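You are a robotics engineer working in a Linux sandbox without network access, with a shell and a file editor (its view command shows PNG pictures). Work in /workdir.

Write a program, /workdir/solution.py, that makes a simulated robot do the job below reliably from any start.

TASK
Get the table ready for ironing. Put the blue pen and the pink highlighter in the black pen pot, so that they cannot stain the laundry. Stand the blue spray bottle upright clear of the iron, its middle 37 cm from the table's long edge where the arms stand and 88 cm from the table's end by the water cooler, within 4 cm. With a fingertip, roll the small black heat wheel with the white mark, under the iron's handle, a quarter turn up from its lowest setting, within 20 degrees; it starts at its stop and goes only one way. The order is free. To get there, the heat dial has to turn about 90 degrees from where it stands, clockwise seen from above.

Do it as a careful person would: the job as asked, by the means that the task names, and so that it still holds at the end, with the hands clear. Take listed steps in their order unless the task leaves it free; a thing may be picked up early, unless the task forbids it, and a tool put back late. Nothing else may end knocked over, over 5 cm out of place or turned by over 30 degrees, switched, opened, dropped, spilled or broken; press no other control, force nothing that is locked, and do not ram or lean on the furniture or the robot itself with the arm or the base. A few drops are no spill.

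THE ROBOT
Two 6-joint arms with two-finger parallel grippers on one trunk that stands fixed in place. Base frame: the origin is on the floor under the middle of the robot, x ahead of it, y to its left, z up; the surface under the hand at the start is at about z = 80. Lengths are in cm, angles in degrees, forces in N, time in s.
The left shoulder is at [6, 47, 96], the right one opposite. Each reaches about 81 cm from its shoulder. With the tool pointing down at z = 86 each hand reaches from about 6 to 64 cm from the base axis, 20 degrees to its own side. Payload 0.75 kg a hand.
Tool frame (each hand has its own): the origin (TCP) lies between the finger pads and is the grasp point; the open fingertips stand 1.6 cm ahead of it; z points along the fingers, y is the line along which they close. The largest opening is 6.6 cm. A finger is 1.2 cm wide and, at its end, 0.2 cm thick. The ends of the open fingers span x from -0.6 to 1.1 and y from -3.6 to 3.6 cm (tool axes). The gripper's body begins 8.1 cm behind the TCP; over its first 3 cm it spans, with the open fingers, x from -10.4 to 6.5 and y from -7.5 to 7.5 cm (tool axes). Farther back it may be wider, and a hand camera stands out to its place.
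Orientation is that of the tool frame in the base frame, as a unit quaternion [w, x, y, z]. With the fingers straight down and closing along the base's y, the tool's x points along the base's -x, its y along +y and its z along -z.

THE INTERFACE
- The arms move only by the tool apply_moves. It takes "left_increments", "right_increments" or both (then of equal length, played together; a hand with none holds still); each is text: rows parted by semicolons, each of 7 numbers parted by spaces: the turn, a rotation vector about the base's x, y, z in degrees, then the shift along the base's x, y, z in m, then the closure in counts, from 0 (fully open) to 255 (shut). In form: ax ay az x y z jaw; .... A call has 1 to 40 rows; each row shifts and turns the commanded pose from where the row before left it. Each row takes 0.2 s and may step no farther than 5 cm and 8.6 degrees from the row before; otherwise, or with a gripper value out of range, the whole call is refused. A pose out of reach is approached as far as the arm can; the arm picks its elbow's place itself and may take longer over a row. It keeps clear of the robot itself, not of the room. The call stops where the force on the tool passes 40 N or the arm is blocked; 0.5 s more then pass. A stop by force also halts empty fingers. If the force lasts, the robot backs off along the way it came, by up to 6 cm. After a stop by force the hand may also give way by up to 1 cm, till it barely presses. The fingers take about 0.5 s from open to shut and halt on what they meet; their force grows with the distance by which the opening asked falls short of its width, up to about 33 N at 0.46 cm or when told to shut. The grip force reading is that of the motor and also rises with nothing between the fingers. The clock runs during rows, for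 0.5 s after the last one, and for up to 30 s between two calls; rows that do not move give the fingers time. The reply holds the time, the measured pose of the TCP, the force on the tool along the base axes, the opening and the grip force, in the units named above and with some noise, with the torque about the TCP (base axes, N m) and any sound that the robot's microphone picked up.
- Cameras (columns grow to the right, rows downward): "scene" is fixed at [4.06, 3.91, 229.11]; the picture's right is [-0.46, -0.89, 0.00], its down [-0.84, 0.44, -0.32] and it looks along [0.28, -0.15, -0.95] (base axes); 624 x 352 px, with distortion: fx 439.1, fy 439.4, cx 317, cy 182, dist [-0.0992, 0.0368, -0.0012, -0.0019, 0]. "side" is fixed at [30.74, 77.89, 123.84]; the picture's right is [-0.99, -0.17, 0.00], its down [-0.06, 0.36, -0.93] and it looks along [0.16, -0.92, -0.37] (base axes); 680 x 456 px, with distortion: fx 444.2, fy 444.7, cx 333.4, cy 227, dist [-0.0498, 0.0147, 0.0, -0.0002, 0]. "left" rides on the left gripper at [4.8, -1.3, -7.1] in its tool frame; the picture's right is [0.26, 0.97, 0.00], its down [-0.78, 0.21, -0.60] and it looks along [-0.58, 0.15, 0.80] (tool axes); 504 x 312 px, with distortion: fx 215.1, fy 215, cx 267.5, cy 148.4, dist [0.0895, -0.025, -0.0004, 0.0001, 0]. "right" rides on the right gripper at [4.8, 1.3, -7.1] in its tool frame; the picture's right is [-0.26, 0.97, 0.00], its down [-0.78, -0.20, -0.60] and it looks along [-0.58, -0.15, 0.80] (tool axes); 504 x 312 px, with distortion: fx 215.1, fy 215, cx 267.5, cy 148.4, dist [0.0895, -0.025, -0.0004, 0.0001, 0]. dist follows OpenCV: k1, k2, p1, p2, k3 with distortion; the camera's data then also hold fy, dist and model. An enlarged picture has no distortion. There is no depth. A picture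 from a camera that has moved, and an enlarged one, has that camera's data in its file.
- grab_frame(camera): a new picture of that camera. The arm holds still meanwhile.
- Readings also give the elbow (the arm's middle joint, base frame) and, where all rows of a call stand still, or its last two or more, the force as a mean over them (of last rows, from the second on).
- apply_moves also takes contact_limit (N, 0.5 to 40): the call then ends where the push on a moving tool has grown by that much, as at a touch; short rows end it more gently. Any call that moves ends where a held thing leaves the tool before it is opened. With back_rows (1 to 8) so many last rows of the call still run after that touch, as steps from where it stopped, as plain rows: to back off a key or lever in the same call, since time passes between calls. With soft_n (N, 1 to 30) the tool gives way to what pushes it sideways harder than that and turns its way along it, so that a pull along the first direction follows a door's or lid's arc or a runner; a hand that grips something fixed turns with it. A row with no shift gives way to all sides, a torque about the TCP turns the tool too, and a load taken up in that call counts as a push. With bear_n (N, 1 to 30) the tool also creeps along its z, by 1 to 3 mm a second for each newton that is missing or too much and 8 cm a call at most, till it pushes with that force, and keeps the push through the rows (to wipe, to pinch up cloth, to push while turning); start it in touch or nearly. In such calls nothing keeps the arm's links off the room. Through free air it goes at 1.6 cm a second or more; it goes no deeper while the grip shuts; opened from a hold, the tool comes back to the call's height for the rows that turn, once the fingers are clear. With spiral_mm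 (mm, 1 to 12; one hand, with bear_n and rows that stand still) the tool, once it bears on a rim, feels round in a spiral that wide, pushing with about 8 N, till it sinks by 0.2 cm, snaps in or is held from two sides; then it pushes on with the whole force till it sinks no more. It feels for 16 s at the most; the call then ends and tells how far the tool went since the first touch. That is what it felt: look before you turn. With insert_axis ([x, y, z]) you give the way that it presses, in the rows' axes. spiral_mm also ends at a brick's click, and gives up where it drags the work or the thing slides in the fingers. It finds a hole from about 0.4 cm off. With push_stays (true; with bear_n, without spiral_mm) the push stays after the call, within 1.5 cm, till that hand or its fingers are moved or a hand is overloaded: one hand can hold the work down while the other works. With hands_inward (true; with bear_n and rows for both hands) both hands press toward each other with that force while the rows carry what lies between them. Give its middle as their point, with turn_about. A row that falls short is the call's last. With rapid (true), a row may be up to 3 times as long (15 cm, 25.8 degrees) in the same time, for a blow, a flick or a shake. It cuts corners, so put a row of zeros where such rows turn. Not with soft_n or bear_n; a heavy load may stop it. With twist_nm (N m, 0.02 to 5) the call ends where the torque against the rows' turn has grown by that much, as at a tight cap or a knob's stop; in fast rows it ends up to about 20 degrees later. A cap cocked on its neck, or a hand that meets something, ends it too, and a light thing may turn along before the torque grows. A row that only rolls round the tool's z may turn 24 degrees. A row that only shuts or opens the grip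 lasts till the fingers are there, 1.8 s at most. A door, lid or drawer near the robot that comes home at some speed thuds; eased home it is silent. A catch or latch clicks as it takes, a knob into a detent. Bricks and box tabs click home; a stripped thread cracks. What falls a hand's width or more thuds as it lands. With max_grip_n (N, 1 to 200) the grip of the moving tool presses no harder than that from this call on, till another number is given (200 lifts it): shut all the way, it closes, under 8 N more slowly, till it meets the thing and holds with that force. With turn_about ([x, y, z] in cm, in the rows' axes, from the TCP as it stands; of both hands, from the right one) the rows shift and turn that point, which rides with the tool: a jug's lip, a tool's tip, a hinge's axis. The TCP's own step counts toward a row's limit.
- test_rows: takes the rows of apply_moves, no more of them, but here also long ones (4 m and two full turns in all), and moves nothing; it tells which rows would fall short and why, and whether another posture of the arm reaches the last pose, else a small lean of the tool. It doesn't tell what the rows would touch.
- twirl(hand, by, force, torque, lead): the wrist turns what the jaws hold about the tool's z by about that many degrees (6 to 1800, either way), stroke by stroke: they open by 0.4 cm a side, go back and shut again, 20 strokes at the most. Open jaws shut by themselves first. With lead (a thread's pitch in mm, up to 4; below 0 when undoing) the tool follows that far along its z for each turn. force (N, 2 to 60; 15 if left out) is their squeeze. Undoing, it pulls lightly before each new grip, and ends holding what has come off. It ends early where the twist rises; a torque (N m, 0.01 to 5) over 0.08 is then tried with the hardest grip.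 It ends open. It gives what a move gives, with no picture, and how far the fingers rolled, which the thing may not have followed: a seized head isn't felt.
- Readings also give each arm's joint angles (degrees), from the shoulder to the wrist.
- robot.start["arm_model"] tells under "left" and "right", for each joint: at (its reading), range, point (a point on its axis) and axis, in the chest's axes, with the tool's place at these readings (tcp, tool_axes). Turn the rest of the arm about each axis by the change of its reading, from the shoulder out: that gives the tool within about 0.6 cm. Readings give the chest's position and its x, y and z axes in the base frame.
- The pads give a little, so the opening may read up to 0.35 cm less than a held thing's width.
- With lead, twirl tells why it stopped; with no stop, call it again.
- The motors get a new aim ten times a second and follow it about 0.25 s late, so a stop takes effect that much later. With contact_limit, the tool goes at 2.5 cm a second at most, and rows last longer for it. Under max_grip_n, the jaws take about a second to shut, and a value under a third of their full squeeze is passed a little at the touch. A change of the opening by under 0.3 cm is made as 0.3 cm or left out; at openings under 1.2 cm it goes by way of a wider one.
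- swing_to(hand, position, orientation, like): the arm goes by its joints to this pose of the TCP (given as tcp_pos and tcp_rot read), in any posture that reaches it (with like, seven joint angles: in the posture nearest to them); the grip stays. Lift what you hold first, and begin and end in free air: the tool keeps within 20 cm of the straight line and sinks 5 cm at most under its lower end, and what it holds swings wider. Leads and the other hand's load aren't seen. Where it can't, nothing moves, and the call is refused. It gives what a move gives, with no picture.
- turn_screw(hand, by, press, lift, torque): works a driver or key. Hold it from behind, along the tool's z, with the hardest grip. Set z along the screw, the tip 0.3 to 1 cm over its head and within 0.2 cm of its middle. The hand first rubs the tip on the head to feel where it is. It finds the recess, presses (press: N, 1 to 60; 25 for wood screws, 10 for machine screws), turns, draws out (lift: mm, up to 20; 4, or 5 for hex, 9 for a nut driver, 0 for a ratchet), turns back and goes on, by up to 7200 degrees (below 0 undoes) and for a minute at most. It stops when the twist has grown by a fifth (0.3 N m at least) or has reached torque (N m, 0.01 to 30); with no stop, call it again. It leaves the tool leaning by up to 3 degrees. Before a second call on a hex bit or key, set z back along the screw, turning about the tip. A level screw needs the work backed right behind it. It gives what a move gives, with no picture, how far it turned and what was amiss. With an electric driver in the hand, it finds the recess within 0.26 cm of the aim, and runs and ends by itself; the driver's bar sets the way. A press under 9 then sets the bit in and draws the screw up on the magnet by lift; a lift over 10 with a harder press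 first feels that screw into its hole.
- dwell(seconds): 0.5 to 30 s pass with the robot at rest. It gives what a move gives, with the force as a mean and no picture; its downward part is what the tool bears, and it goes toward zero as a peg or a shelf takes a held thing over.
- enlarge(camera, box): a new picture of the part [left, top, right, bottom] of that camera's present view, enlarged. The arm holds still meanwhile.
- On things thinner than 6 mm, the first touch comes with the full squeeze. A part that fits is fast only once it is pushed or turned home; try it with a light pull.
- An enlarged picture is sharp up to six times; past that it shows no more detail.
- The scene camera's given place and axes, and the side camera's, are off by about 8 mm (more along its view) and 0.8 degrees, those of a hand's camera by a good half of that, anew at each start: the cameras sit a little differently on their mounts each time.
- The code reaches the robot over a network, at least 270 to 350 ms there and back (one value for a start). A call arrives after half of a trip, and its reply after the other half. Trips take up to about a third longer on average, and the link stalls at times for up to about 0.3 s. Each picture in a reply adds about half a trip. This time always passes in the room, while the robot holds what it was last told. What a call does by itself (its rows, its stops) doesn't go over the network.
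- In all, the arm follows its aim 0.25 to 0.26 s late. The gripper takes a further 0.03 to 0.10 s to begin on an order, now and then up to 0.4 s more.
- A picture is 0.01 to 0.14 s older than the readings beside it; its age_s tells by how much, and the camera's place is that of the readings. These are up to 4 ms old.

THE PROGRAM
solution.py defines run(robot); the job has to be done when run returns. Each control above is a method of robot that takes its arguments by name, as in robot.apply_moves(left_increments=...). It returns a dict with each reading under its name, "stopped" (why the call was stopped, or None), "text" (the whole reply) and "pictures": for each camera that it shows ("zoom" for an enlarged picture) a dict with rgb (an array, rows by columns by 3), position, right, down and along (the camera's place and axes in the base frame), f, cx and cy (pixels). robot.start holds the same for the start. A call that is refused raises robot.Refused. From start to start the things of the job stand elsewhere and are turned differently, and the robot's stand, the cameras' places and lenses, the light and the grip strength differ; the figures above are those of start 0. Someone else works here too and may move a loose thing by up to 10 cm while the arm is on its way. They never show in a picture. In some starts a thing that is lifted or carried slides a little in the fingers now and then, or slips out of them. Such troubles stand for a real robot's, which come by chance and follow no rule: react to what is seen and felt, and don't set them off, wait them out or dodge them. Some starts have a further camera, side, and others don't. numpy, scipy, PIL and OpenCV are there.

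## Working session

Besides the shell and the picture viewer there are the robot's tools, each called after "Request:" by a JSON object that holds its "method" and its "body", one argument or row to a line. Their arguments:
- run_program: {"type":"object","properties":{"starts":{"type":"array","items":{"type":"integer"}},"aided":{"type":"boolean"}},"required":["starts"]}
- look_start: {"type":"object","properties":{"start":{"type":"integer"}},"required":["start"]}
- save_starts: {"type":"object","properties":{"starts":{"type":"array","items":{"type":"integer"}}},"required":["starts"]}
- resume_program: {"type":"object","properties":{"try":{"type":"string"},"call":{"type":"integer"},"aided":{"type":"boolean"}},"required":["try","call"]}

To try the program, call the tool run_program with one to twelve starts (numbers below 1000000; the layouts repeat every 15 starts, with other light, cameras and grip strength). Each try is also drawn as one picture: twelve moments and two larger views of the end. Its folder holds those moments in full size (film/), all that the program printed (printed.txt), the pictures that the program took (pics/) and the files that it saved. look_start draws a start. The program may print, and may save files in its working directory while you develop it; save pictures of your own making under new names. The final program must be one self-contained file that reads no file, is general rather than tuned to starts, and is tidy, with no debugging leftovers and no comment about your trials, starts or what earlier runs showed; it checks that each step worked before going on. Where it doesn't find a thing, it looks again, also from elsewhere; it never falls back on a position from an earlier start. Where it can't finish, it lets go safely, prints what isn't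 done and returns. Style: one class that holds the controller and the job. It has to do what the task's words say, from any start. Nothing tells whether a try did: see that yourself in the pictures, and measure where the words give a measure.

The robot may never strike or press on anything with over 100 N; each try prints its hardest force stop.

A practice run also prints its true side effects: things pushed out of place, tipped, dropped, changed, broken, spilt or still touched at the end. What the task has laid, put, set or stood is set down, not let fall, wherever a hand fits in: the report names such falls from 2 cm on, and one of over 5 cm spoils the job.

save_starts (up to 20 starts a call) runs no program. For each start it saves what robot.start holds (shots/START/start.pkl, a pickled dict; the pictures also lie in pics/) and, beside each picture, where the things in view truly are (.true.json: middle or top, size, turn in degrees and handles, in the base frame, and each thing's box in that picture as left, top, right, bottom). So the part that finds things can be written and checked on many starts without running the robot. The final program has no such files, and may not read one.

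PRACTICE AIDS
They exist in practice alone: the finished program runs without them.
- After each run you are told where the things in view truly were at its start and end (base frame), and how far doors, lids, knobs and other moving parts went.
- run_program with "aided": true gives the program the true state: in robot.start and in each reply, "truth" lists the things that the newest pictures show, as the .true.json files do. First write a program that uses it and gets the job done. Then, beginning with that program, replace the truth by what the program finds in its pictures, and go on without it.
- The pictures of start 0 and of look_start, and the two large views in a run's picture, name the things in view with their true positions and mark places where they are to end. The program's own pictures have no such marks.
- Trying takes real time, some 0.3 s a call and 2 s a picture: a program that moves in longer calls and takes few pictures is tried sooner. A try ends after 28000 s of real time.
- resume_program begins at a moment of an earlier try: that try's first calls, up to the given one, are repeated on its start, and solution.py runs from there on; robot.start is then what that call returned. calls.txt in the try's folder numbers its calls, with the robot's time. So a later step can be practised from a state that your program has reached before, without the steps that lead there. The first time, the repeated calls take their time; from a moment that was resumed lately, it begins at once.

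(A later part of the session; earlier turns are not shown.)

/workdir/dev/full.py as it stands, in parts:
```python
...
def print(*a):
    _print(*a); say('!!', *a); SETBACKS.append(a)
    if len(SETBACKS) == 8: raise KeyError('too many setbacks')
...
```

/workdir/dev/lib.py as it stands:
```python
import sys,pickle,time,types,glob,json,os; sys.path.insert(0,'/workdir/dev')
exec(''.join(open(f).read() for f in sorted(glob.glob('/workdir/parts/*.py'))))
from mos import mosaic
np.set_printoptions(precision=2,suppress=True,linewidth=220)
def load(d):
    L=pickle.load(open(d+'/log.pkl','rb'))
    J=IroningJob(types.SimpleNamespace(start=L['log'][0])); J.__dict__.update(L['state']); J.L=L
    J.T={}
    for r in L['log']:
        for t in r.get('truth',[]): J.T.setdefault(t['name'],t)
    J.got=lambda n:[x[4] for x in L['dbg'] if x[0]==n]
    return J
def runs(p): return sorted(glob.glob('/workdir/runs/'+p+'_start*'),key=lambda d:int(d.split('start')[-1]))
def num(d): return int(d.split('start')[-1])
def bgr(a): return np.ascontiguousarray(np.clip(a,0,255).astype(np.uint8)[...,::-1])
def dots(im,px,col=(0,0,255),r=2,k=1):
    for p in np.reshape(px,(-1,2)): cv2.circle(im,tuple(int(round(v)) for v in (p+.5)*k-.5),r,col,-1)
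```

```bash
cd /workdir; cat parts/00_head.py parts/10_kin.py parts/15_move.py
```

```text
"""Get the table ready for ironing.

Lengths are in cm and angles in degrees, in the robot's base frame. A pose is a
4 x 4 matrix. The readings and the cameras' given places are a few degrees off,
so the program first calibrates them against each other; all poses after that
are the corrected ones.
"""
import itertools
from collections import Counter

import cv2
import numpy as np
from scipy import ndimage
from scipy.optimize import least_squares
from scipy.spatial import ConvexHull
from scipy.spatial.transform import Rotation

HANDS = ("left", "right")
JOINTS = [0, 1, 3, 4, 5, 6]  # the third of the seven readings is no joint
INWARD = {"left": -1.0, "right": 1.0}  # sign of a heading toward the other arm
UP = np.array([0.0, 0.0, 1.0])
STILL = (np.zeros(3), np.zeros(3))  # a step that neither turns nor shifts
STRAIGHT_ELBOW = 55.0
TABLE_Z = 80.0

BOTTLE_FROM_EDGE, BOTTLE_FROM_END, BOTTLE_WITHIN = 37.0, 88.0, 2.8
WHEEL_TURN, WHEEL_WITHIN = 90.0, 14.0
WHEEL_PITCH, SHORTEST_STROKE, LONGEST_STROKE = 32.0, 8.0, 46.0
PENS = ("highlighter", "pen")
THINGS = ("pot", "bottle", "iron", *PENS)
TRIES = 7
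DETOUR_COST = 3.0
CARRY_HEIGHT = 4.5
VIA_SHARES = [(0, 1), (0.2, 0.45), (0.3, 0.7), (0.55, 0.8)]  # the stretches over which a way may swerve or rise
LONGEST_SLIDE = 3.3  # a load that bears higher than this stands on something
LANE = 2.5  # how far from the pot's middle the second pen reaches, to pass the first
ENTRY_LANE = 1.35  # how far from the pot's middle the second pen's axis passes the rim
SURE = 0.38  # the score from which a match is believed
SHADOW = 0.44  # an arm's shadow may score nearly this much as the pot
GLIMPSE = 0.14  # the score that confirms a thing where it is expected
ROOMY = 6.0  # a gap that is as good as any wider one

FULL_OPENING = 6.6
TIP_Z = 1.6  # the fingertips, ahead of the TCP
TIP_CORNERS = np.array([[0.85, -3.3, TIP_Z], [0.85, 3.3, TIP_Z]])  # of the open fingers, on the camera's side
HIGH_CORNER = np.array([0.85, 0.0, TIP_Z])  # of the shut fingers, on the camera's side
LOW_CORNER = np.array([-0.35, 0.0, TIP_Z])  # of the shut fingers, on the other side

WORK_AREA = (np.array([16.0, -52.0]), np.array([84.0, 56.0]))

# Postures: radius from the shoulder, heading, height, pitch and roll.
PARKED = (27, -35, 112, 90, 0)
SURVEY = [(36, 30, 110, 90, 0), (48, 40, 106, 85, 75), (62, 25, 107, 35, 160), (40, 35, 106, 80, -80),
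          (56, 40, 107, 45, -160), (64, 20, 107, 40, -160)]
SEARCH = [(46, 40, 112, 85, 0), (56, 30, 112, 65, 160), (50, 65, 112, 70, 160)]
END_VIEWS = [(52, -55, 106, 75, 0), (60, -55, 104, 25, -160), (58, -70, 108, 60, 0)]

# Rounds of the calibration: how far a patch is sought, and the misses that still count.
MATCHING = [(9.0, (4.0, 2.0, 1.0)), (5.0, (2.0, 1.0, 0.5)), (2.5, (0.5, 0.3)), (1.25, (0.3, 0.15))]
ENOUGH_PATCHES = 30  # a view that matches in fewer places is not calibrated


def pose(rotation, position):
    matrix = np.eye(4)
    matrix[:3, :3], matrix[:3, 3] = rotation, position
    return matrix


def turn(vector):
    """The rotation matrix of a rotation vector in degrees."""
    return cv2.Rodrigues(np.radians(np.asarray(vector, float)))[0]


def apply(matrix, points):
    return np.asarray(points) @ matrix[:3, :3].T + matrix[:3, 3]


def shifted(matrix, shift):
    return pose(matrix[:3, :3], matrix[:3, 3] + shift)


def spin_between(start, end):
    """The rotation vector that turns one pose's axes into another's."""
    return Rotation.from_matrix(end[:3, :3] @ start[:3, :3].T).as_rotvec(degrees=True)


def between(start, end, share):
    return pose(turn(share * spin_between(start, end)) @ start[:3, :3], (start + share * (end - start))[:3, 3])


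def unit(vector):
    return vector / np.linalg.norm(vector, axis=-1, keepdims=True)


def level(heading):
    """The horizontal unit vector with this heading."""
    return np.array([np.cos(np.radians(heading)), np.sin(np.radians(heading)), 0.0])


def heading_of(vector):
    return np.degrees(np.arctan2(vector[1], vector[0]))


def wrap(angle):
    return (angle + 180.0) % 360.0 - 180.0


def aim(heading, pitch, roll=0.0):
    """A tool orientation; with no roll its camera is below or behind the fingers."""
    return turn([0, 0, heading]) @ turn([0, 90.0 + pitch, 0]) @ turn([0, 0, roll])


def box(x, y, z):
    """The corners of a box with these ranges."""
    return np.array(list(itertools.product(x, y, z)), float)


def drum(*rings):
    """Points round an upright axis, on rings given as (radius, height)."""
    return np.array([radius * level(heading) + height * UP
                     for radius, height in rings for heading in range(0, 360, 15)])


def rod(start, end, radius, height):
    """Points round the ends of a cylinder that lies along x."""
    return drum((radius, start), (radius, end))[:, ::-1] + height * UP


def skin(solids):
    """Points spread all over convex solids."""
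    points = np.vstack([np.linspace(solid[:, None], solid, 7).reshape(-1, 3) for solid in solids])
    return points[np.unique(np.round(points / 0.7), axis=0, return_index=True)[1]]


def gripper(opening):
    """The gripper's convex parts in its tool frame: fingers, rail, plate, camera, weight and motor."""
    inner = opening / 2
    finger = np.vstack([box((-0.35, 0.85), (inner, inner + 0.3), (TIP_Z,)),
                        box((-2.45, 2.95), (inner, inner + 2.5), (-8.1, -4.5))])
    return [finger, finger * [1, -1, 1], box((-2, 2), (-7.5, 7.5), (-10.5, -8.1)),
            box((-3.1, 3.1), (-5.2, 5.2), (-10.5, -8.1)), box((3, 6.7), (-2.6, 2.6), (-10, -6.8)),
            box((-10.4, -5), (-2.3, 2.3), (-13, -9.3)), box((-5, 3), (-3, 3), (-24, -10.5))]


def tints(colours):
    """How surely, from 0 to 1, each balanced colour is of each kind."""
    r, g, b = np.moveaxis(np.log(colours + 0.03), -1, 0)
    red, blue, light = r - g, b - g, (r + g + b) / 3

    def surely(*margins):
        return np.clip(0.5 + np.min(margins, axis=0) / 0.1, 0, 1).astype(np.float32)

    pink = surely(red - 0.16, 0.9 - red, blue + 0.02, light + 0.9)
    ink = surely(blue - 0.39, 0.05 - red, b + 0.8)
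    mesh = surely((-light - 0.28) / 2, 0.2 + red - blue, 0.3 - red, blue + 0.3)
    return {
        "pink": pink,
        "ink": ink,
        "aqua": surely(-red - 0.14, blue - 0.04, 0.5 - blue, blue - red + b / 2 - 0.22),
        "black": surely((-light - 0.5) / 9, red + 0.13, 0.3 - red, 0.35 - blue, blue + 0.3),
        "mesh or pen": np.max([mesh, pink, ink], axis=0),
        "slate": surely(-light - 0.12, light + 1.6, red + 0.09, 0.2 - red, blue + 0.2),
        "white": surely(b - 0.13, 0.16 - abs(red)),
        "yellow": surely(-blue - 0.5, light + 0.6),
        "wood": surely(red - 0.14, -blue - 0.08),
    }


# Each thing's convex parts by colour, with their weights in a match. A thing's frame stands on
# the table; x points to the pen's tip, the highlighter's white end, the nozzle or the iron's tip.
POT_RADIUS, POT_HEIGHT, POT_FLOOR = 4.0, 9.8, 0.5
WHEEL_HEIGHT, WHEEL_RADIUS, MARK_RADIUS = 6.5, 2.0, 1.15
HEAD_HEIGHT = 17.1
HALF_LENGTH = {"pen": 7.1, "highlighter": 6.1}
GRIP_AT = {"pen": 4.6, "highlighter": 4.4}  # from the middle
THICKNESS = {"pen": 1.0, "highlighter": 1.7, "bottle": 1.8}  # where the fingers hold it
IRON_SOLE = np.array([[x, side * y, z] for x, y in ((8.1, 0), (4, 3), (-2, 5.1), (-10.8, 5))
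                      for side in (-1, 1) for z in (4.0, 5.2)])
POT_RIM = [box((3.7, 4.0), (-0.5, 0.5), (POT_HEIGHT - 0.3, POT_HEIGHT)) @ turn(heading * UP)
           for heading in range(0, 360, 15)]
SHAPES = {
    "pen": [("ink", 0.75, [rod(-6.6, 2.0, 0.5, 0.5)]), ("black", 0.25, [rod(2.0, 5.7, 0.5, 0.5)])],
    "highlighter": [("pink", 0.9, [rod(-6.1, 5.1, 0.85, 0.85)]), ("white", 0.1, [rod(5.1, 6.1, 0.75, 0.85)])],
    "pot": [("mesh or pen", 0.65, [drum((3.9, 0), (POT_RADIUS, POT_HEIGHT))]), ("black", 0.35, POT_RIM)],
    "bottle": [("aqua", 0.5, [drum((3.7, 1), (3.7, 4), (2.7, 7)), drum((2.7, 7), (3.5, 10), (3.1, 11.8), (1.6, 13.4))]),
               ("black", 0.5, [box((-2.6, 3.3), (-0.9, 0.9), (16.3, 17.9)), rod(3.3, 4.6, 0.65, 17.2),
                               drum((1.5, 13.4), (1.5, 15))])],
    "iron": [("slate", 0.8, [IRON_SOLE, box((-12.8, -8.8), (-3.1, 3.1), (5, 8.3)), rod(-8, 5.2, 1.6, 13.2)]),
             ("yellow", 0.2, [rod(-16.5, -13.5, 0.65, 6)])],
}


def solids_of(name):
    return [solid for _, _, solids in SHAPES[name] for solid in solids]


def in_pot(place):
    """Only in the pot does a thing stand tilted."""
    return place[2, 2] < 0.9


def cost_of(option):
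    return option[0]


def ranked(options):
    """The options that are possible at all, with the cheapest first."""
    return sorted((option for option in options if cost_of(option) < np.inf), key=cost_of)


class Setback(Exception):
    """A step did not work out."""


class IroningJob:
    """Controls both arms and does the job."""

    def __init__(self, robot):
        self.robot = robot
        self.readings = robot.start
        self.arms = {hand: self.arm_at_zero(hand) for hand in HANDS}
        self.joint_error = {hand: np.zeros(6) for hand in HANDS}
        self.camera_error = {camera: np.zeros(6) for camera in HANDS + ("scene",)}
        self.opening = {hand: FULL_OPENING for hand in HANDS}
        self.finger_mask = {}
        self.reference = None
        self.edge = self.goal = None
        self.places, self.obstacles = {}, {}
        self.put_in_pot, self.potted = set(), set()  # the pens that were let go in the pot, and those now seen there
        self.held = {}
        self.first_mark = self.mark = None
        self.press = 1.8  # how far the fingertip is aimed into the wheel's rim
        self.mounts = {hand: self.picture(hand, robot.start) for hand in HANDS}
        for hand, mount in self.mounts.items():
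            mount["pose"] = np.linalg.inv(self.read_tool(hand)) @ mount["given"]

    # ------------------------------------------------------------- kinematics

    def arm_at_zero(self, hand):
        """The arm's model, in the base frame and with all joints at zero."""
        start = self.robot.start
        model = start["arm_model"][hand]
        chest = pose(np.array(start["chest axes"]).T, start["chest position"])
        axes = unit(np.array(model["axis"])[JOINTS])
        points = np.array(model["point"])[JOINTS]
        links = [chest @ link for link in self.chain(axes, points, -np.array(model["at"])[JOINTS])]
        return {
            "axes": np.array([link[:3, :3] @ axis for link, axis in zip(links, axes)]),
            "points": np.array([apply(link, point) for link, point in zip(links, points)]),
            "tool": links[-1] @ pose(Rotation.from_matrix(np.array(model["tool_axes"]).T).as_matrix(), model["tcp"]),
            "range": np.array(model["range"])[JOINTS],
        }

    @staticmethod
    def chain(axes, points, angles):
        """How each link moves when the joints turn by these angles."""
        links, link = [], np.eye(4)
        for axis, point, angle in zip(axes, points, angles):
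            rotation = turn(axis * angle)
            link = link @ pose(rotation, point - rotation @ point)
            links.append(link)
        return links

    def forward(self, hand, angles):
        arm = self.arms[hand]
        return self.chain(arm["axes"], arm["points"], angles)[-1] @ arm["tool"]

    def inverse(self, hand, target, near=0.0, spare=4.0):
        """Joint angles for a tool pose, with the forearm's roll not far from near, or None."""
        arm = self.arms[hand]
        shoulder, elbow, wrist = arm["points"][[1, 2, 4]]
        reach = apply(target @ np.linalg.inv(arm["tool"]), wrist) - shoulder
        upper, lower = np.linalg.norm(elbow - shoulder), np.linalg.norm(wrist - elbow)
        cosine = (reach @ reach - upper**2 - lower**2) / (2 * upper * lower)
        if abs(cosine) > 1:
            return None
        bend = np.arccos(cosine)
        lean = np.arctan2(np.hypot(*reach[:2]), reach[2]) - np.arctan2(lower * np.sin(bend), upper + lower * cosine)
        crank = np.arctan2(*(elbow - shoulder)[[0, 2]])
        heading, lift, fold = heading_of(reach), np.degrees(lean - crank), np.degrees(bend + crank)
        rest = (turn([0, 0, heading]) @ turn([0, lift + fold, 0])).T @ target[:3, :3] @ arm["tool"][:3, :3].T
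        signs = np.sign(arm["axes"].sum(axis=1))
        roll = near * signs[3]
        if np.hypot(*rest[:2, 2]) > 0.02:
            upright = heading_of(rest[:, 2])
            roll = upright if abs(upright - roll) < 120 else wrap(upright + 180)
        rest = turn([0, 0, -roll]) @ rest
        pitch = np.degrees(np.arctan2(rest[0, 2], rest[2, 2]))
        spin = heading_of((turn([0, -pitch, 0]) @ rest)[:, 0])
        angles = np.array([heading, lift, fold, roll, pitch, spin]) * signs
        low, high = arm["range"].T
        return angles if np.all((angles > low + spare) & (angles < high - spare)) else None

    def shoulder(self, hand):
        return self.arms[hand]["points"][1]

    def read_angles(self, hand):
        return np.array(self.readings[hand + "_joint angles"])[JOINTS]

    def correction(self, hand, angles, error):
        """What carries a pose that is read at these joint angles to the real one."""
        return self.forward(hand, angles + error) @ np.linalg.inv(self.forward(hand, angles))

    def read_tool(self, hand):
        rotation = Rotation.from_quat(self.readings[hand + "_tcp_rot"], scalar_first=True)
        return pose(rotation.as_matrix(), self.readings[hand + "_tcp_pos"])

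    def tool(self, hand):
        """The tool's present pose."""
        return self.correction(hand, self.read_angles(hand), self.joint_error[hand]) @ self.read_tool(hand)

    def posture(self, hand, radius, heading, height, pitch, roll=0.0):
        """A tool pose in the arm's own plane; heading and roll count inward."""
        heading *= INWARD[hand]
        position = self.shoulder(hand) * [1, 1, 0] + radius * level(heading) + height * UP
        return pose(aim(heading, pitch, roll * INWARD[hand]), position)

    # ----------------------------------------------------------------- motion

    def send(self, hand, steps, **options):
        """Play steps (turn, shift) as rows.

        The friction of a nearly straight arm reads as a large force, so a stop
        there only ends the move; the callers see how far it got.
        """
        counts = round(255 * (1 - self.opening[hand] / FULL_OPENING))
        rows = [" ".join(f"{value:.5f}" for value in np.r_[spin, shift / 100]) + f" {counts}" for spin, shift in steps]
        for first in range(0, len(rows), 40):
            increments = {hand + "_increments": ";".join(rows[first:first + 40])}
            self.readings = self.robot.apply_moves(**increments, **options)
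            if hand in self.held and self.width(hand) < THICKNESS[self.held[hand][0]] / 3:
                raise Setback(f"the {self.held.pop(hand)[0]} slipped out of the fingers")
            if self.readings["stopped"] and self.read_angles(hand)[2] > STRAIGHT_ELBOW:
                raise Setback(f"the {hand} arm was {self.readings['stopped']}")
            if self.readings["stopped"]:
                return

    @staticmethod
    def steps(start, end, stride):
        """A straight way between two poses, in equal steps."""
        spin, shift = spin_between(start, end), end[:3, 3] - start[:3, 3]
        count = int(max(np.linalg.norm(shift) / stride, np.linalg.norm(spin) / min(8.0, 3 * stride))) + 1
        return [(spin / count, shift / count)] * count

    def miss(self, hand, target):
        """How far the tool is from a pose, with 15 degrees counted as 1 cm."""
        tool = self.tool(hand)
        return np.linalg.norm((target - tool)[:3, 3]) + np.linalg.norm(spin_between(tool, target)) / 15

    def move(self, hand, target, within, stride=2.0):
        """Move the tool straight to a pose in free air, and take up the soft joints' lag."""
        for _ in range(6):
            if self.miss(hand, target) < within:
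                return
            self.send(hand, self.steps(self.tool(hand), target, stride))
        if self.miss(hand, target) > within + 1:
            raise Setback(f"the {hand} hand does not get to its place")

    def push(self, hand, shift):
        """Shift the tool's aim slowly, whether or not the tool can follow."""
        self.send(hand, self.steps(np.eye(4), pose(np.eye(3), shift), 0.4))

    def creep(self, hand, target):
        """Move straight to a pose in short legs, so that the joints' slack cannot lead the tool astray."""
        start = self.tool(hand)
        for share in np.linspace(0, 1, len(self.steps(start, target, 0.8)) + 1)[1:]:
            self.send(hand, self.steps(self.tool(hand), between(start, target, share), 1.0))

    def lower(self, hand, target, firmest=7):
        """Let the hand sink toward a pose, till it bears lightly; gives how far above the pose that is."""
        rest = (target - self.tool(hand))[:3, 3]
        for call, force in enumerate([4] + [firmest] * 5):
            height, axis = -rest[2], unit(np.r_[rest[:2], -4.0])
            self.send(hand, [STILL] * int(3 * np.clip(height, 0.7, 4.5) + 7), bear_n=force, insert_axis=axis.tolist())
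            rest = (target - self.tool(hand))[:3, 3]
            if -rest[2] < 0.3 or (call and height + rest[2] < 0.3):
                break
        return -rest[2]

    def swing(self, hand, angles):
        """Let the arm go by its joints to these readings."""
        tool = self.forward(hand, angles)
        orientation = Rotation.from_matrix(tool[:3, :3]).as_quat(scalar_first=True)
        self.readings = self.robot.swing_to(hand=hand, position=tool[:3, 3].tolist(), orientation=orientation.tolist(),
                                            like=np.insert(angles, 2, 0.0).tolist())

    def follow(self, hand, path, stride):
        """Move the tool along closely spaced poses."""
        steps, last = [], path[0]
        for here, ahead in zip(path[1:], path[2:] + [None]):
            if ahead is None or len(self.steps(last, ahead, stride)) > 1:
                steps, last = steps + self.steps(last, here, stride), here
        self.send(hand, steps)

    def travel(self, hand, target):
        """Go to a pose by the joints, with the shoulder raised as far as the things on the way ask."""
        error, bulk, end = self.joint_error[hand], self.bulk(hand), self.inverse(hand, target)
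        if end is None:
            raise Setback(f"the {hand} hand cannot reach its place")

        def route(first, second):
            start = self.read_angles(hand) + error
            stops = [start, start - first * np.eye(6)[1], end - second * np.eye(6)[1], end]
            legs = [np.linspace(a, b, int(np.abs(b - a).max() / 3) + 2)[1:] for a, b in zip(stops, stops[1:])]
            return np.vstack([start] + legs)

        def risk(way):
            poses = [self.forward(hand, angles) for angles in way]
            heights = [apply(tool, bulk)[:, 2].min() - TABLE_Z for tool in poses]
            return np.exp(-np.minimum(self.gaps(poses, bulk), heights)).sum() + 0.005 * len(way)

        for _ in range(4):
            way = min((route(*lifts) for lifts in itertools.product((0, 8, 16, 26), repeat=2)), key=risk) - error
            if abs(way[0, 4]) < 8:  # rows cannot steer a straight wrist
                self.swing(hand, next((angles for angles in way if abs(angles[4]) > 20), way[-1]))
            else:
                self.follow(hand, [self.forward(hand, angles) for angles in way], 3.0 if hand in self.held else 4.0)
            if self.miss(hand, target) < 5:
                return
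        raise Setback(f"the {hand} hand does not get to its place")

    def grip(self, hand, opening):
        """Set the fingers' opening; gives the width that they reach."""
        self.opening[hand] = opening
        self.send(hand, [STILL] * 7, max_grip_n=30)
        return self.width(hand)

    def width(self, hand):
        return self.readings[hand + "_gripper_width"]

    def park(self, hand):
        parked = self.posture(hand, *PARKED)
        if np.abs(self.read_angles(hand) - self.inverse(hand, parked)).max() > 8:
            self.travel(hand, parked)
```

```bash
cd /workdir; cat parts/55_plan.py parts/60_carry.py
```

```text
    # --------------------------------------------------------------- planning

    def load(self, hand):
        """The convex parts of what a hand holds, in its tool frame."""
        if hand not in self.held:
            return []
        name, hold = self.held[hand]
        return [apply(np.linalg.inv(hold), solid) for solid in solids_of(name)]

    def bulk(self, hand):
        return skin(gripper(self.width(hand)) + self.load(hand))

    def gaps(self, poses, points, ignore=None):
        """For each pose, how near the points that ride with it come to the things on the table."""
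        points = np.array([apply(each, points) for each in poses])
        gaps = np.full(points.shape[:2], ROOMY)
        for name, place in self.places.items():
            if name == "pot":
                x, y, z = np.moveaxis(points - place[:3, 3], -1, 0)
                from_wall = np.hypot(np.hypot(x, y) - POT_RADIUS, np.maximum(z - POT_HEIGHT, 0))
                gaps = np.minimum(gaps, np.where(from_wall > 0.2, from_wall - 0.25, -1.0))
            elif name != ignore:
                for low, high, faces in self.obstacles[name]:
                    near = np.all((points > low) & (points < high), axis=2)
                    gaps[near] = np.minimum(gaps[near], (points[near] @ faces[:, :3].T + faces[:, 3]).max(axis=1))
        return gaps.min(axis=1)

    def rate(self, hand, way, points, ignore=None, near=0.0):
        """What speaks against a short way of tool poses: little room, or awkward joint angles."""
        angles = []
        for tool in way:
            angles.append(self.inverse(hand, tool, near=angles[-1][3] if angles else near))
            if angles[-1] is None or np.ptp(angles[-2:], axis=0).max() > 60:
                return np.inf
        gap = self.gaps(way, points, ignore).min()
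        _, _, fold, roll, bend, spin = np.abs(angles).T
        awkward = (np.exp(-bend.min() / 10) + np.exp((42 - fold.min()) / 5) + np.exp((spin.max() - 175) / 5)
                   + (np.sin(np.radians(roll)) * bend).max() / 200)
        return 3 * np.exp(-gap) + awkward if gap > -0.5 else np.inf

    @staticmethod
    def holds(name, any_hold):
        """Ways to hold a thing: what speaks against each, and the tool's pose in the thing's frame.

        The bottle is held by the flat sides of its head, clear of the trigger. A pen is held near
        one end, with the fingers slanted so that it can later hang down into the pot; to get it
        out of a tight spot, any hold will do.
        """
        if name == "bottle":
            return [(abs(skew) / 60 + abs(pitch - 45) / 150, pose(aim(side + skew, pitch), [0.3, 0, HEAD_HEIGHT]))
                    for side, skew, pitch in itertools.product((0, 180), range(-16, 17, 8), (15, 22, 30, 45, 60, 80))]
        choices = [(0, 180), (10, 20, 30), (1,), (180,), (0,)]
        if any_hold:
            choices = [(0, 180), (5, 20, 33), (1, 0.5, 0, -0.5, -1), (180, 0), (0, -20, 20)]
        holds = []
        for side, slant, outward, roll, skew in itertools.product(*choices):
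            rotation = aim(side + skew, 90 - slant, roll)
            tip = rotation @ (LOW_CORNER if roll else HIGH_CORNER)
            cost = abs(slant - 20) / 60 + abs(skew) / 20 + (180 - roll) / 600
            holds.append((cost, pose(rotation, -outward * GRIP_AT[name] * level(side) - tip)))
        return holds

    @staticmethod
    def way_to(name, grasp):
        """The tool poses over which a hand comes to a thing."""
        if name == "bottle":
            return [shifted(grasp, -distance * grasp[:3, 2]) for distance in (9, 4.5, 0)]
        return [shifted(grasp, height * UP) for height in (9, 3, 0)]

    def way_down(self, name, place, hold):
        """The tool poses over which a thing is lowered; a pen enters the pot in the middle or beside the other."""
        if not in_pot(place):
            return [shifted(place @ hold, height * UP) for height in (CARRY_HEIGHT, 0)]
        foot = apply(place, [-np.sign(place[2, 0]) * HALF_LENGTH[name], 0, THICKNESS[name] / 2])
        inward = (self.places["pot"][:3, 3] - foot) * [1, 1, 0]
        for other in self.potted:
            across = self.places[other][:3, 1]
            inward -= ENTRY_LANE * np.sign(inward @ across) * across
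        shifts = (inward + (POT_HEIGHT + 3) * UP, inward + (POT_HEIGHT - 2.5) * UP, 0)
        return [shifted(place @ hold, shift) for shift in shifts]

    def goal_places(self, name, hold):
        """Places at which a thing that is held this way would be where it belongs."""
        if name == "bottle":
            spots = [self.goal + offset for offset in drum((0, 0), (1.0, 0), (2.0, 0))]
            gaps = self.gaps([pose(np.eye(3), spot) for spot in spots], drum((3.8, 0), (3.8, 5)), "bottle")
            spot = spots[np.argmin(3 * np.exp(-gaps) + 0.3 * np.linalg.norm(spots - self.goal, axis=1))]
            return [pose(turn(heading * UP), spot) for heading in range(0, 360, 12)]
        if "pot" not in self.places:
            return []
        side = 0 if hold[0, 3] < 0 else 180
        foot = HALF_LENGTH[name] * level(side) + THICKNESS[name] / 2 * UP
        lean = max(10.0, 30 - np.degrees(np.arccos(-hold[2, 2])))
        lanes = [np.zeros(3)]
        for other in self.potted:
            lanes = [way * (LANE - THICKNESS[name] / 2) * self.places[other][:3, 1] for way in (-1, 1)]
        places = []
        for heading, lane in itertools.product(range(-120, 121, 12), lanes):
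            rotation = aim(heading, lean) @ aim(side, 90, 180).T
            spot = self.places["pot"][:3, 3] + lane + (POT_FLOOR + 0.1) * UP - 0.07 * lean * level(heading)
            places.append(pose(rotation, spot - rotation @ foot))
        return places

    def takes(self, hand, name, place, any_hold=False):
        """A hand's ways to hold a thing at a place, with their costs and the best first."""
        fingers = skin(gripper(FULL_OPENING if name == "bottle" else THICKNESS[name] + 3))
        return ranked((cost + self.rate(hand, self.way_to(name, place @ hold), fingers, name), hold)
                      for cost, hold in self.holds(name, any_hold))

    def drops(self, hand, name, hold, places):
        """The places that suit a thing that is held this way, with their costs and the best first."""
        load = [apply(np.linalg.inv(hold), solid) for solid in solids_of(name)]
        points = skin(gripper(THICKNESS[name] + 1.5) + load)
        return ranked((self.rate(hand, self.way_down(name, place, hold), points, name), place) for place in places)

    def drop_cost(self, hand, name, hold, places):
        return min(map(cost_of, self.drops(hand, name, hold, places)), default=np.inf)

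    def upright_way(self, hand, target):
        """The cost and poses of the best way that keeps the load upright: low and round the things, else over them.

        The laundry at the back of the table is not mapped, so the way keeps from there.
        """
        start, bulk, roll = self.tool(hand), self.bulk(hand), self.read_angles(hand)[3]
        lifted = shifted(start, max((target - start)[2, 3], 0) * UP)
        across = np.cross(UP, unit((target - start)[:3, 3]))
        rated = []
        for shares, swerve, rise in itertools.product(VIA_SHARES, (0, 4, -4, 8, -8, 13, -13), (0, 11)):
            vias = [shifted(between(lifted, target, share), swerve * across + rise * UP) for share in shares]
            stops = [start, lifted, *vias, target]
            way = [start] + [between(a, b, part) for a, b in zip(stops, stops[1:])
                             for part in np.linspace(0, 1, len(self.steps(a, b, 1.8)) + 1)[1:]]
            too_far = max(0, *((np.linalg.inv(self.edge) @ via)[0, 3] - BOTTLE_FROM_EDGE for via in vias))
            detour = len(way) / 50 + rise / 10 + (too_far / 8) ** 2
            rated.append((self.rate(hand, way[3:], bulk, near=roll) + detour, way))
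        return min(rated, key=cost_of)

    def best_transfer(self, hand, name, place):
        """The cost and the best hold for bringing a thing from a place to where it belongs."""
        rated = [(cost + self.drop_cost(hand, name, hold, self.goal_places(name, hold)), hold)
                 for cost, hold in self.takes(hand, name, place)[:8]]
        return min(rated, key=cost_of, default=(np.inf, None))

    def spare_places(self, name):
        """Free places between the arms from which a thing can well be taken and brought to where it belongs."""
        holds = [hold for _, hold in ranked(self.holds(name, False))[:2]]
        taker = min(HANDS, key=lambda hand: min(
            self.drop_cost(hand, name, hold, self.goal_places(name, hold)) for hold in holds))
        spots = apply(self.edge, self.grid((11, -24), (28, 25), 4.0, 0.0).reshape(-1, 3))
        spots = sorted(spots, key=lambda spot: max(np.linalg.norm(spot - self.shoulder(hand)) for hand in HANDS))
        places = [pose(turn((heading_of(spot - self.shoulder(taker)) + swing) * UP), spot)
                  for spot in spots for swing in (0, 45, 90, 135)]
        free = itertools.compress(places, self.gaps(places, skin(solids_of(name)), name) > 3.5)
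        rated = [(cost, place) for place in itertools.islice(free, 40)
                 for cost, _ in self.takes(taker, name, place)[:1]]
        return [place @ pose(turn(flip * UP), 0) for _, place in ranked(rated)[:15] for flip in (0, 180)]

    def plan(self, name):
        """The hand and the hold for a thing, and whether it has to go by way of a spare place."""
        start = self.places[name]
        options = [(*self.best_transfer(hand, name, start), hand, False) for hand in HANDS]
        if min(options, key=cost_of)[0] > DETOUR_COST and (places := self.spare_places(name)):
            later = min(self.best_transfer(hand, name, places[0])[0] for hand in HANDS) + DETOUR_COST / 2
            options += [(cost + self.drop_cost(hand, name, hold, places) + later, hold, hand, True)
                        for hand in HANDS for cost, hold in self.takes(hand, name, start, any_hold=True)[:10]]
        cost, hold, hand, detour = min(options, key=cost_of)
        if cost == np.inf:
            raise Setback(f"no hand can bring the {name} to its place")
        return hand, hold, detour

    # --------------------------------------------------------- moving a thing

    def confirm(self, hand, name):
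        """Make sure that a thing is still in its place before the hand; a pen's place is set more exactly."""
        place = self.places[name]
        if self.disturbed(place[:3, 3], name if name == "bottle" else None):
            raise Setback("something has been moved")
        if name in PENS:
            score, seen = self.fit_shape(name, [self.look(hand)], place[:3, 3], [heading_of(place[:3, 0])], 6.0, 0.1)
            along, across, _ = apply(np.linalg.inv(place), seen[:3, 3])
            if score < GLIMPSE or abs(along) > 2.5 or abs(across) > 1.8:
                raise Setback(f"the {name} is no longer where it was seen")
            self.set_place(name, shifted(place, across * place[:3, 1]))

    def take(self, hand, name, hold):
        """Come to a thing in two legs with a look after each, close the fingers on it and lift it."""
        self.opening[hand] = FULL_OPENING
        self.travel(hand, self.way_to(name, self.places[name] @ hold)[0])
        self.confirm(hand, name)
        far, near, _ = self.way_to(name, self.places[name] @ hold)
        self.move(hand, far, 1.0)
        self.move(hand, near, 0.7)
        self.confirm(hand, name)
        _, near, grasp = self.way_to(name, self.places[name] @ hold)
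        if name == "bottle":
            self.move(hand, grasp, 0.5)
        else:
            self.opening[hand] = THICKNESS[name] + 3
            self.move(hand, near, 0.35)
            self.lower(hand, grasp)
            self.push(hand, 0.35 * UP)  # eases the fingertips' load without lifting them
        width = self.grip(hand, 0.0)
        if not THICKNESS[name] - 0.6 < width < THICKNESS[name] + 0.6:
            raise Setback(f"the fingers missed the {name}")
        hold = np.linalg.inv(self.places[name]) @ self.tool(hand)
        hold = pose(turn(-wrap(2 * heading_of(hold[:3, 1]) - 180) / 2 * UP), 0) @ hold
        hold[1, 3] = 0.0
        self.held[hand] = (name, hold)
        self.forget(name)
        self.move(hand, shifted(self.tool(hand), (CARRY_HEIGHT if name == "bottle" else 8) * UP), 1.2, stride=1.0)

    def carry(self, hand, drops):
        """Carry the load over the best of these places, for the bottle counting the way there; gives the place."""
        name, hold = self.held[hand]
        if name in PENS:
            _, place = drops[0]
            self.travel(hand, self.way_down(name, place, hold)[0])
            return place
        options = []
        for cost, place in drops[:8]:
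            way_cost, way = self.upright_way(hand, self.way_down(name, place, hold)[0])
            options.append((cost + way_cost, place, way))
        cost, place, way = min(options, key=cost_of)
        if cost == np.inf:
            raise Setback("there is no free way for the bottle")
        self.follow(hand, way, 2.0)
        return place

    def bring(self, hand, places):
        """Get the load over one of its places and check that nothing has moved meanwhile; gives the place."""
        name, hold = self.held[hand]
        for _ in range(4):
            if not (drops := self.drops(hand, name, hold, places())):
                break
            place = self.carry(hand, drops)
            if self.disturbed(place[:3, 3], "pot" if in_pot(place) else None):
                self.observe()
            elif self.miss(hand, self.way_down(name, place, hold)[0]) < 4:
                return place
        raise Setback(f"no place is found for the {name}")

    def sink(self, hand, place):
        """Lower the load from above its place; tells whether it got there, and else lifts it again."""
        name, hold = self.held[hand]
        way = self.way_down(name, place, hold)
        self.move(hand, way[0], 0.35 if in_pot(place) else 0.7)
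        if in_pot(place):
            stands = (self.lower(hand, way[1], firmest=4) < 0.6 and self.lower(hand, way[2], firmest=4) < LONGEST_SLIDE
                      and not self.disturbed(place[:3, 3], "pot"))
        else:
            stands = self.lower(hand, way[1]) < LONGEST_SLIDE
        if not stands:
            self.move(hand, way[0], 1.2)
        return stands

    def set_down(self, hand, detour):
        """Stand the load where it belongs or at a spare place, let go and draw the hand clear."""
        name, hold = self.held[hand]
        blocked = []

        def places():
            return [place for place in (self.spare_places(name) if detour else self.goal_places(name, hold))
                    if all(np.linalg.norm(place[:3, 3] - spot) > 1.2 for spot in blocked)]

        while not self.sink(hand, place := self.bring(hand, places)):
            blocked.append(place[:3, 3])
            if len(blocked) == 3:
                raise Setback(f"something is in the way of the {name}")
            self.observe()
        del self.held[hand]
        self.set_place(name, place)
        self.grip(hand, FULL_OPENING if name == "bottle" else THICKNESS[name] + 1.5)
        self.withdraw(hand)

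    def withdraw(self, hand):
        """Draw the hand away from its work: backward from under the iron's handle, else upward."""
        tool = self.tool(hand)
        at_wheel = "iron" in self.places and np.linalg.norm(tool[:3, 3] - self.wheel_centre()) < 8
        self.move(hand, shifted(tool, 7 * (-tool[:3, 2] if at_wheel else UP)), 2.0, stride=1.0)

    def put_away(self, name):
        """Bring a thing to where it belongs, or to a place from which it can be taken better."""
        for needed in (name, "pot") if name in PENS else (name,):
            if needed not in self.places:
                raise Setback(f"the {needed} is not found")
        if self.goal is None:
            self.find_goal()
        hand, hold, detour = self.plan(name)
        self.take(hand, name, hold)
        self.set_down(hand, detour)
```

```bash
cd /workdir; cat parts/70_main.py parts/99_run.py; cat dev/k2.py
```

```text
    # ---------------------------------------------------------- the whole job

    def done(self, task):
        if task == "wheel":
            return "iron" in self.places and abs(self.wheel_turn() - WHEEL_TURN) < WHEEL_WITHIN
        if task == "bottle":
            return (self.goal is not None and task in self.places
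                    and np.linalg.norm(self.places[task][:3, 3] - self.goal) < BOTTLE_WITHIN)
        return task in self.potted

    def open_tasks(self):
        """What is left to do. The bottle goes first, but after a pen that lies close to its goal."""
        tasks = ["bottle", *PENS, "wheel"]
        for name in PENS:
            if name in self.places and self.goal is not None:
                if np.linalg.norm(apply(self.places[name], skin(solids_of(name))) - self.goal, axis=1).min() < 7.5:
                    tasks.insert(0, tasks.pop(tasks.index(name)))
        return [task for task in tasks if not self.done(task)]

    def recover(self):
        """After a setback: set down what is held, and draw the hands clear."""
        for hand in HANDS:
            if hand in self.held and self.attempt(self.set_down, hand, True):
                continue
            if hand in self.held:
                self.attempt(self.lower, hand, shifted(self.tool(hand), -25 * UP))
                self.held.pop(hand, None)
            if self.tool(hand)[2, 3] < TABLE_Z + 22:
                self.attempt(self.grip, hand, min(self.width(hand) + 1.5, FULL_OPENING))
                self.attempt(self.withdraw, hand)

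    def attempt(self, step, *arguments):
        """Run a step; tells whether it worked."""
        try:
            step(*arguments)
        except (Setback, self.robot.Refused) as setback:
            print(f"Setback: {setback}")
            return False
        return True

    def work(self):
        """Do the open tasks, with a look at the table after each; one that keeps failing waits for the others."""
        self.attempt(self.find_goal)
        self.attempt(self.observe)
        tries, failures = Counter(), Counter()
        while tasks := [task for task in self.open_tasks() if tries[task] < TRIES]:
            task = min(tasks, key=lambda task: failures[task] // 2)
            tries[task] += 1
            if not (self.attempt(self.turn_wheel) if task == "wheel" else self.attempt(self.put_away, task)):
                failures[task] += 1
                self.recover()
            self.attempt(self.observe)

    def run(self):
        if any(self.attempt(self.survey) for _ in range(3)):
            self.work()
        left = self.open_tasks()
        print("Not done: " + ", ".join(left) if left else "The table is ready for ironing.")


def run(robot):
    IroningJob(robot).run()
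exec(open('/workdir/dev/k1.py').read().split("if __name__")[0])
from multiprocessing import Pool
def trial(job):
    k,seed,move=job; rng=np.random.default_rng(seed); J=sit(k); t=time.process_time()
    if move:
        while True:
            P=shifted(J.places['pot'],rng.uniform(4,10)*level(rng.uniform(0,360)))
            if np.linalg.norm(P[:3,3]-J.places['bottle'][:3,3])>9 and np.linalg.norm(P[:3,3]-J.goal)>9: break
        J.set_place('pot',P)
    legs=[]
    for leg in range(3):
        try: h,hold,det=J.plan('bottle')
        except Setback as e: return k,'NOPLAN',legs
        hold=pose(turn(rng.normal(0,1,3))@hold[:3,:3],hold[:3,3]+rng.normal(0,.2,3))
        T=shifted(J.places['bottle']@hold,rng.uniform(3.3,5.2)*UP); J.forget('bottle'); J.held={h:('bottle',hold)}
        q=J.inverse(h,T,spare=0)
        if q is None: return k,'NOLIFT',legs
        J.tool=lambda hand:T; J.read_angles=lambda hand:q; J.width=lambda hand:1.8; W=[]; J.follow=lambda hand,way,s:W.extend(way)
        drops=J.drops(h,'bottle',hold,J.spare_places('bottle') if det else J.goal_places('bottle',hold))
        if not drops: return k,'NODROP',legs
        try: place=J.carry(h,drops)
        except Setback: return k,'NOWAY',legs+[(h,det,J.places['pot'][:2,3])]
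        Q=[q]
        for w in W: a=J.inverse(h,w,near=Q[-1][3],spare=0); Q.append(Q[-1] if a is None else a)
        Q=np.array(Q); W=np.array(W)
        legs.append(dict(h=h[0],bend=np.abs(Q[:,4]).min(),fold=Q[:,2].min(),gap=J.gaps(W[3:],J.bulk(h)).min(),out=W[:,0,3].max()-J.goal[0],z=W[:,2,3].max(),spin=np.abs(Q[:,5]).max(),t=time.process_time()-t))
        J.held={}; J.set_place('bottle',place)
        if not det: return k,'ok',legs
    return k,'LOOP',legs
if __name__=='__main__':
    cv2.setNumThreads(1); move=len(sys.argv)>1 and sys.argv[1]=='move'
    with Pool(2) as P: R=P.map(trial,[(k,i,move) for i,k in enumerate(sorted(B))])
    print(Counter(r[1] for r in R),'legs',Counter(len(r[2]) for r in R))
    L=[l for r in R if r[1]=='ok' for l in r[2]]
    for f in ('bend','fold','gap','out','z','spin','t'): print(f,np.percentile([l[f] for l in L],[0,5,25,50,75,95,100]))
    for k,s,legs in R:
        if s!='ok' or any(l['bend']<12 or l['gap']<1.5 or l['out']>5 or l['z']>105 for l in legs): print(k,s,[{a:(b if isinstance(b,str) else round(float(b),1)) for a,b in l.items()} if isinstance(l,dict) else l for l in legs])
```

```bash
cd /workdir; grep -h "STOP" runs/02[5-9]_*/dbg.txt runs/030_*/dbg.txt 2>/dev/null | wc -l; for f in runs/02[3-9]_*/dbg.txt runs/030_*/dbg.txt; do grep -H "STOP" $f | sed 's/  */ /g; s/\[ /[/g; s/ \]/]/g; s/ tool \[[^]]*\]//; s/dbg.txt//; s/runs.//' | cut -c1-190; done; cat dev/k1.py | head -40
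```

```text
15
023_start23/: #149 t314 r rows22 <46.98 -19.76 95.21 h27 p60.4 r-124> F [0 1 -1] w 0.0 25 q [35 12 102 -6 40 -113] STOP and): the held thing left the tool; the commanded 
023_start26/: #159 t334 l rows9 <39.11 20.06 88.08 h-3 p72.1 r-174> F [-1 0 -1] w 0.0 25 q [45 14 110 -17 42 -132] STOP nd): the held thing left the tool; the commanded p 
024_start23/: #66 t139 l rows9 <46.32 35.93 86.83 h-49 p71.7 r176> F [0 -1 0] w 0.0 26 q [10 14 114 17 40 131] STOP nd): the held thing left the tool; the commanded p 
026_start60/: #131 t304 l rows9 <30.05 1.95 87.24 h37 p58.8 r-175> F [-2 8 -1] w 0.0 26 q [72 44 64 -28 85 -70] STOP nd): the held thing left the tool; the commanded p 
026_start67/: #125 t279 r rows9 <53.23 -26.83 87.29 h-85 p59.0 r176> F [3 2 1] w 0.0 26 q [34 48 56 -31 93 -62] STOP and): the held thing left the tool; the commanded 
027_start74/: #66 t145 l rows5 <51.30 -5.22 100.39 h-83 p30.3 r-1> F [-8 5 -3] w 0.0 26 q [38 46 48 54 51 -66] STOP nd): the held thing left the tool; the commanded p 
027_start76/: #70 t153 l rows24 <51.40 -14.00 99.49 h-72 p17.1 r0> F [-15 13 -1] w 1.82 33 q [48 57 37 59 28 -65] STOP nd): the force on the tool passed its limit at 40 
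029_start7011/: #68 t149 l rows27 <76.99 16.53 99.54 h-15 p16.6 r5> F [-19 16 2] w 1.78 33 q [26 57 36 -36 15 35] STOP and): the force on the tool passed its limit at 51 
029_start82/: #186 t422 l rows3 <39.65 13.00 87.30 h-1 p71.5 r-176> F [-3 6 -1] w 0.0 19 q [53 23 96 -24 51 -118] STOP nd): the held thing left the tool; the commanded p 
029_start86/: #62 t151 l rows20 <51.27 -9.76 108.35 h-82 p16.5 r1> F [-25 20 -7] w 1.84 33 q [42 51 30 58 45 -62] STOP nd): the force on the tool passed its limit at 40 
029_start86/: #63 t153 l rows20 <51.31 -9.86 103.88 h-83 p18.5 r-1> F [-21 17 -5] w 1.84 33 q [42 52 37 62 43 -68] STOP nd): the force on the tool passed its limit at 40 
029_start87/: #66 t144 l rows5 <51.25 0.12 100.96 h-82 p45.3 r-0> F [-14 9 -6] w 0.0 23 q [38 41 47 34 61 -48] STOP nd): the held thing left the tool; the commanded p 
030_start7011/: #67 t139 l rows5 <56.62 -4.98 101.79 h-75 p15.0 r1> F [-1 0 0] w 0.0 25 q [36 50 47 78 37 -84] STOP nd): the held thing left the tool; the commanded p 
030_start76/: #67 t149 l rows22 <51.82 -13.35 97.43 h-71 p18.8 r-1> F [-22 19 1] w 1.82 33 q [47 56 40 60 26 -66] STOP nd): the force on the tool passed its limit at 40 
030_start76/: #70 t159 l rows23 <57.57 -7.53 97.56 h-67 p20.5 r-1> F [-24 18 0] w 1.8 32 q [40 55 42 59 29 -65] STOP and): the force on the tool passed its limit at 40 
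030_start76/: #73 t168 l rows18 <57.61 -6.31 97.72 h-66 p22.7 r-2> F [-25 18 -2] w 1.8 33 q [40 53 44 56 30 -62] STOP nd): the force on the tool passed its limit at 40 
030_start76/: #76 t178 l rows17 <57.82 -4.89 97.65 h-66 p24.5 r-3> F [-24 18 -2] w 1.8 34 q [39 51 48 54 31 -60] STOP nd): the force on the tool passed its limit at 40 
030_start76/: #79 t187 l rows24 <57.09 -4.20 98.87 h-65 p27.2 r-4> F [-22 17 -3] w 1.78 33 q [39 47 50 47 31 -52] STOP nd): the force on the tool passed its limit at 40 
exec(open('/workdir/dev/lib.py').read())
B=pickle.load(open('/workdir/v/bottle.pkl','rb'))
def sit(k):
    S=B[k]; J=IroningJob(types.SimpleNamespace(start=S['start'])); J.goal,J.edge=S['goal'],S['edge']
    for n,p in S['places'].items(): J.set_place(n,p)
    return J
def show(J,h,path,pts):
    near=0
    for T in path:
        q=J.inverse(h,T,near=near); near=q[3] if q is not None else near
        print('   ',T[:3,3],'h%.0f'%heading_of(T[:3,2]),None if q is None else q.round(0),'gap %.1f'%J.gaps([T],pts)[0])
if __name__=='__main__':
    J=sit('029_start86'); print({n:p[:3,3] for n,p in J.places.items()},J.goal)
    h,hold,det=J.plan('bottle'); P=J.places['bottle']; J.forget('bottle'); J.held[h]=('bottle',hold)
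    pts=skin(gripper(1.8)+J.load(h)); c,place=J.best_drop(h,'bottle',hold,J.goal_places('bottle',hold))
    a=shifted(P@hold,3.5*UP); b=J.way_down('bottle',place,hold)[0]
    for sw in (0,-6,-10):
        print('swerve',sw); m=shifted(between(a,b,.5),sw*np.cross(UP,unit((b-a)[:3,3])))
        show(J,h,[between(a,m,s) for s in np.linspace(0,1,7)]+[between(m,b,s) for s in np.linspace(0,1,7)[1:]],pts)
```

```bash
cd /workdir; cat > dev/f3.py <<'EOF'
import re,glob,numpy as np
rows=[]
for f in sorted(glob.glob('/workdir/runs/02[3-9]_*/dbg.txt')+glob.glob('/workdir/runs/03*_*/dbg.txt')):
    for l in open(f):
        m=re.search(r'#(\d+).* F \[([^]]*)\].* q \[([^]]*)\]',l)
        if m:
            F=np.array(m[2].split(),float); q=np.array(m[3].split(),float)
            if len(q)==6: rows.append((f.split('/')[3],np.linalg.norm(F),q[2],abs(q[4]),'STOP' in l))
F=np.array([r[1] for r in rows]); e=np.array([r[2] for r in rows]); b=np.array([r[3] for r in rows]); s=np.array([r[4] for r in rows])
for lo,hi in ((0,30),(30,36),(36,42),(42,48),(48,55),(55,62),(62,70),(70,90),(90,120),(120,180)):
    k=(e>=lo)&(e<hi)
    if k.any(): print(lo,hi,k.sum(),'stops',s[k].sum(),'F pct',np.percentile(F[k],[50,90,99,100]).round(0))
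EOF
python dev/f3.py
```

```text
0 30 12 stops 0 F pct [19. 29. 33. 33.]
30 36 9 stops 1 F pct [24. 33. 33. 33.]
36 42 27 stops 4 F pct [14. 28. 34. 36.]
42 48 120 stops 4 F pct [19. 34. 37. 38.]
48 55 486 stops 3 F pct [24. 28. 34. 37.]
55 62 1032 stops 1 F pct [23. 27. 30. 32.]
62 70 1586 stops 1 F pct [21. 26. 28. 30.]
70 90 4786 stops 0 F pct [17. 22. 25. 27.]
90 120 3663 stops 4 F pct [10. 18. 21. 24.]
120 180 302 stops 0 F pct [ 7. 12. 26. 31.]
```

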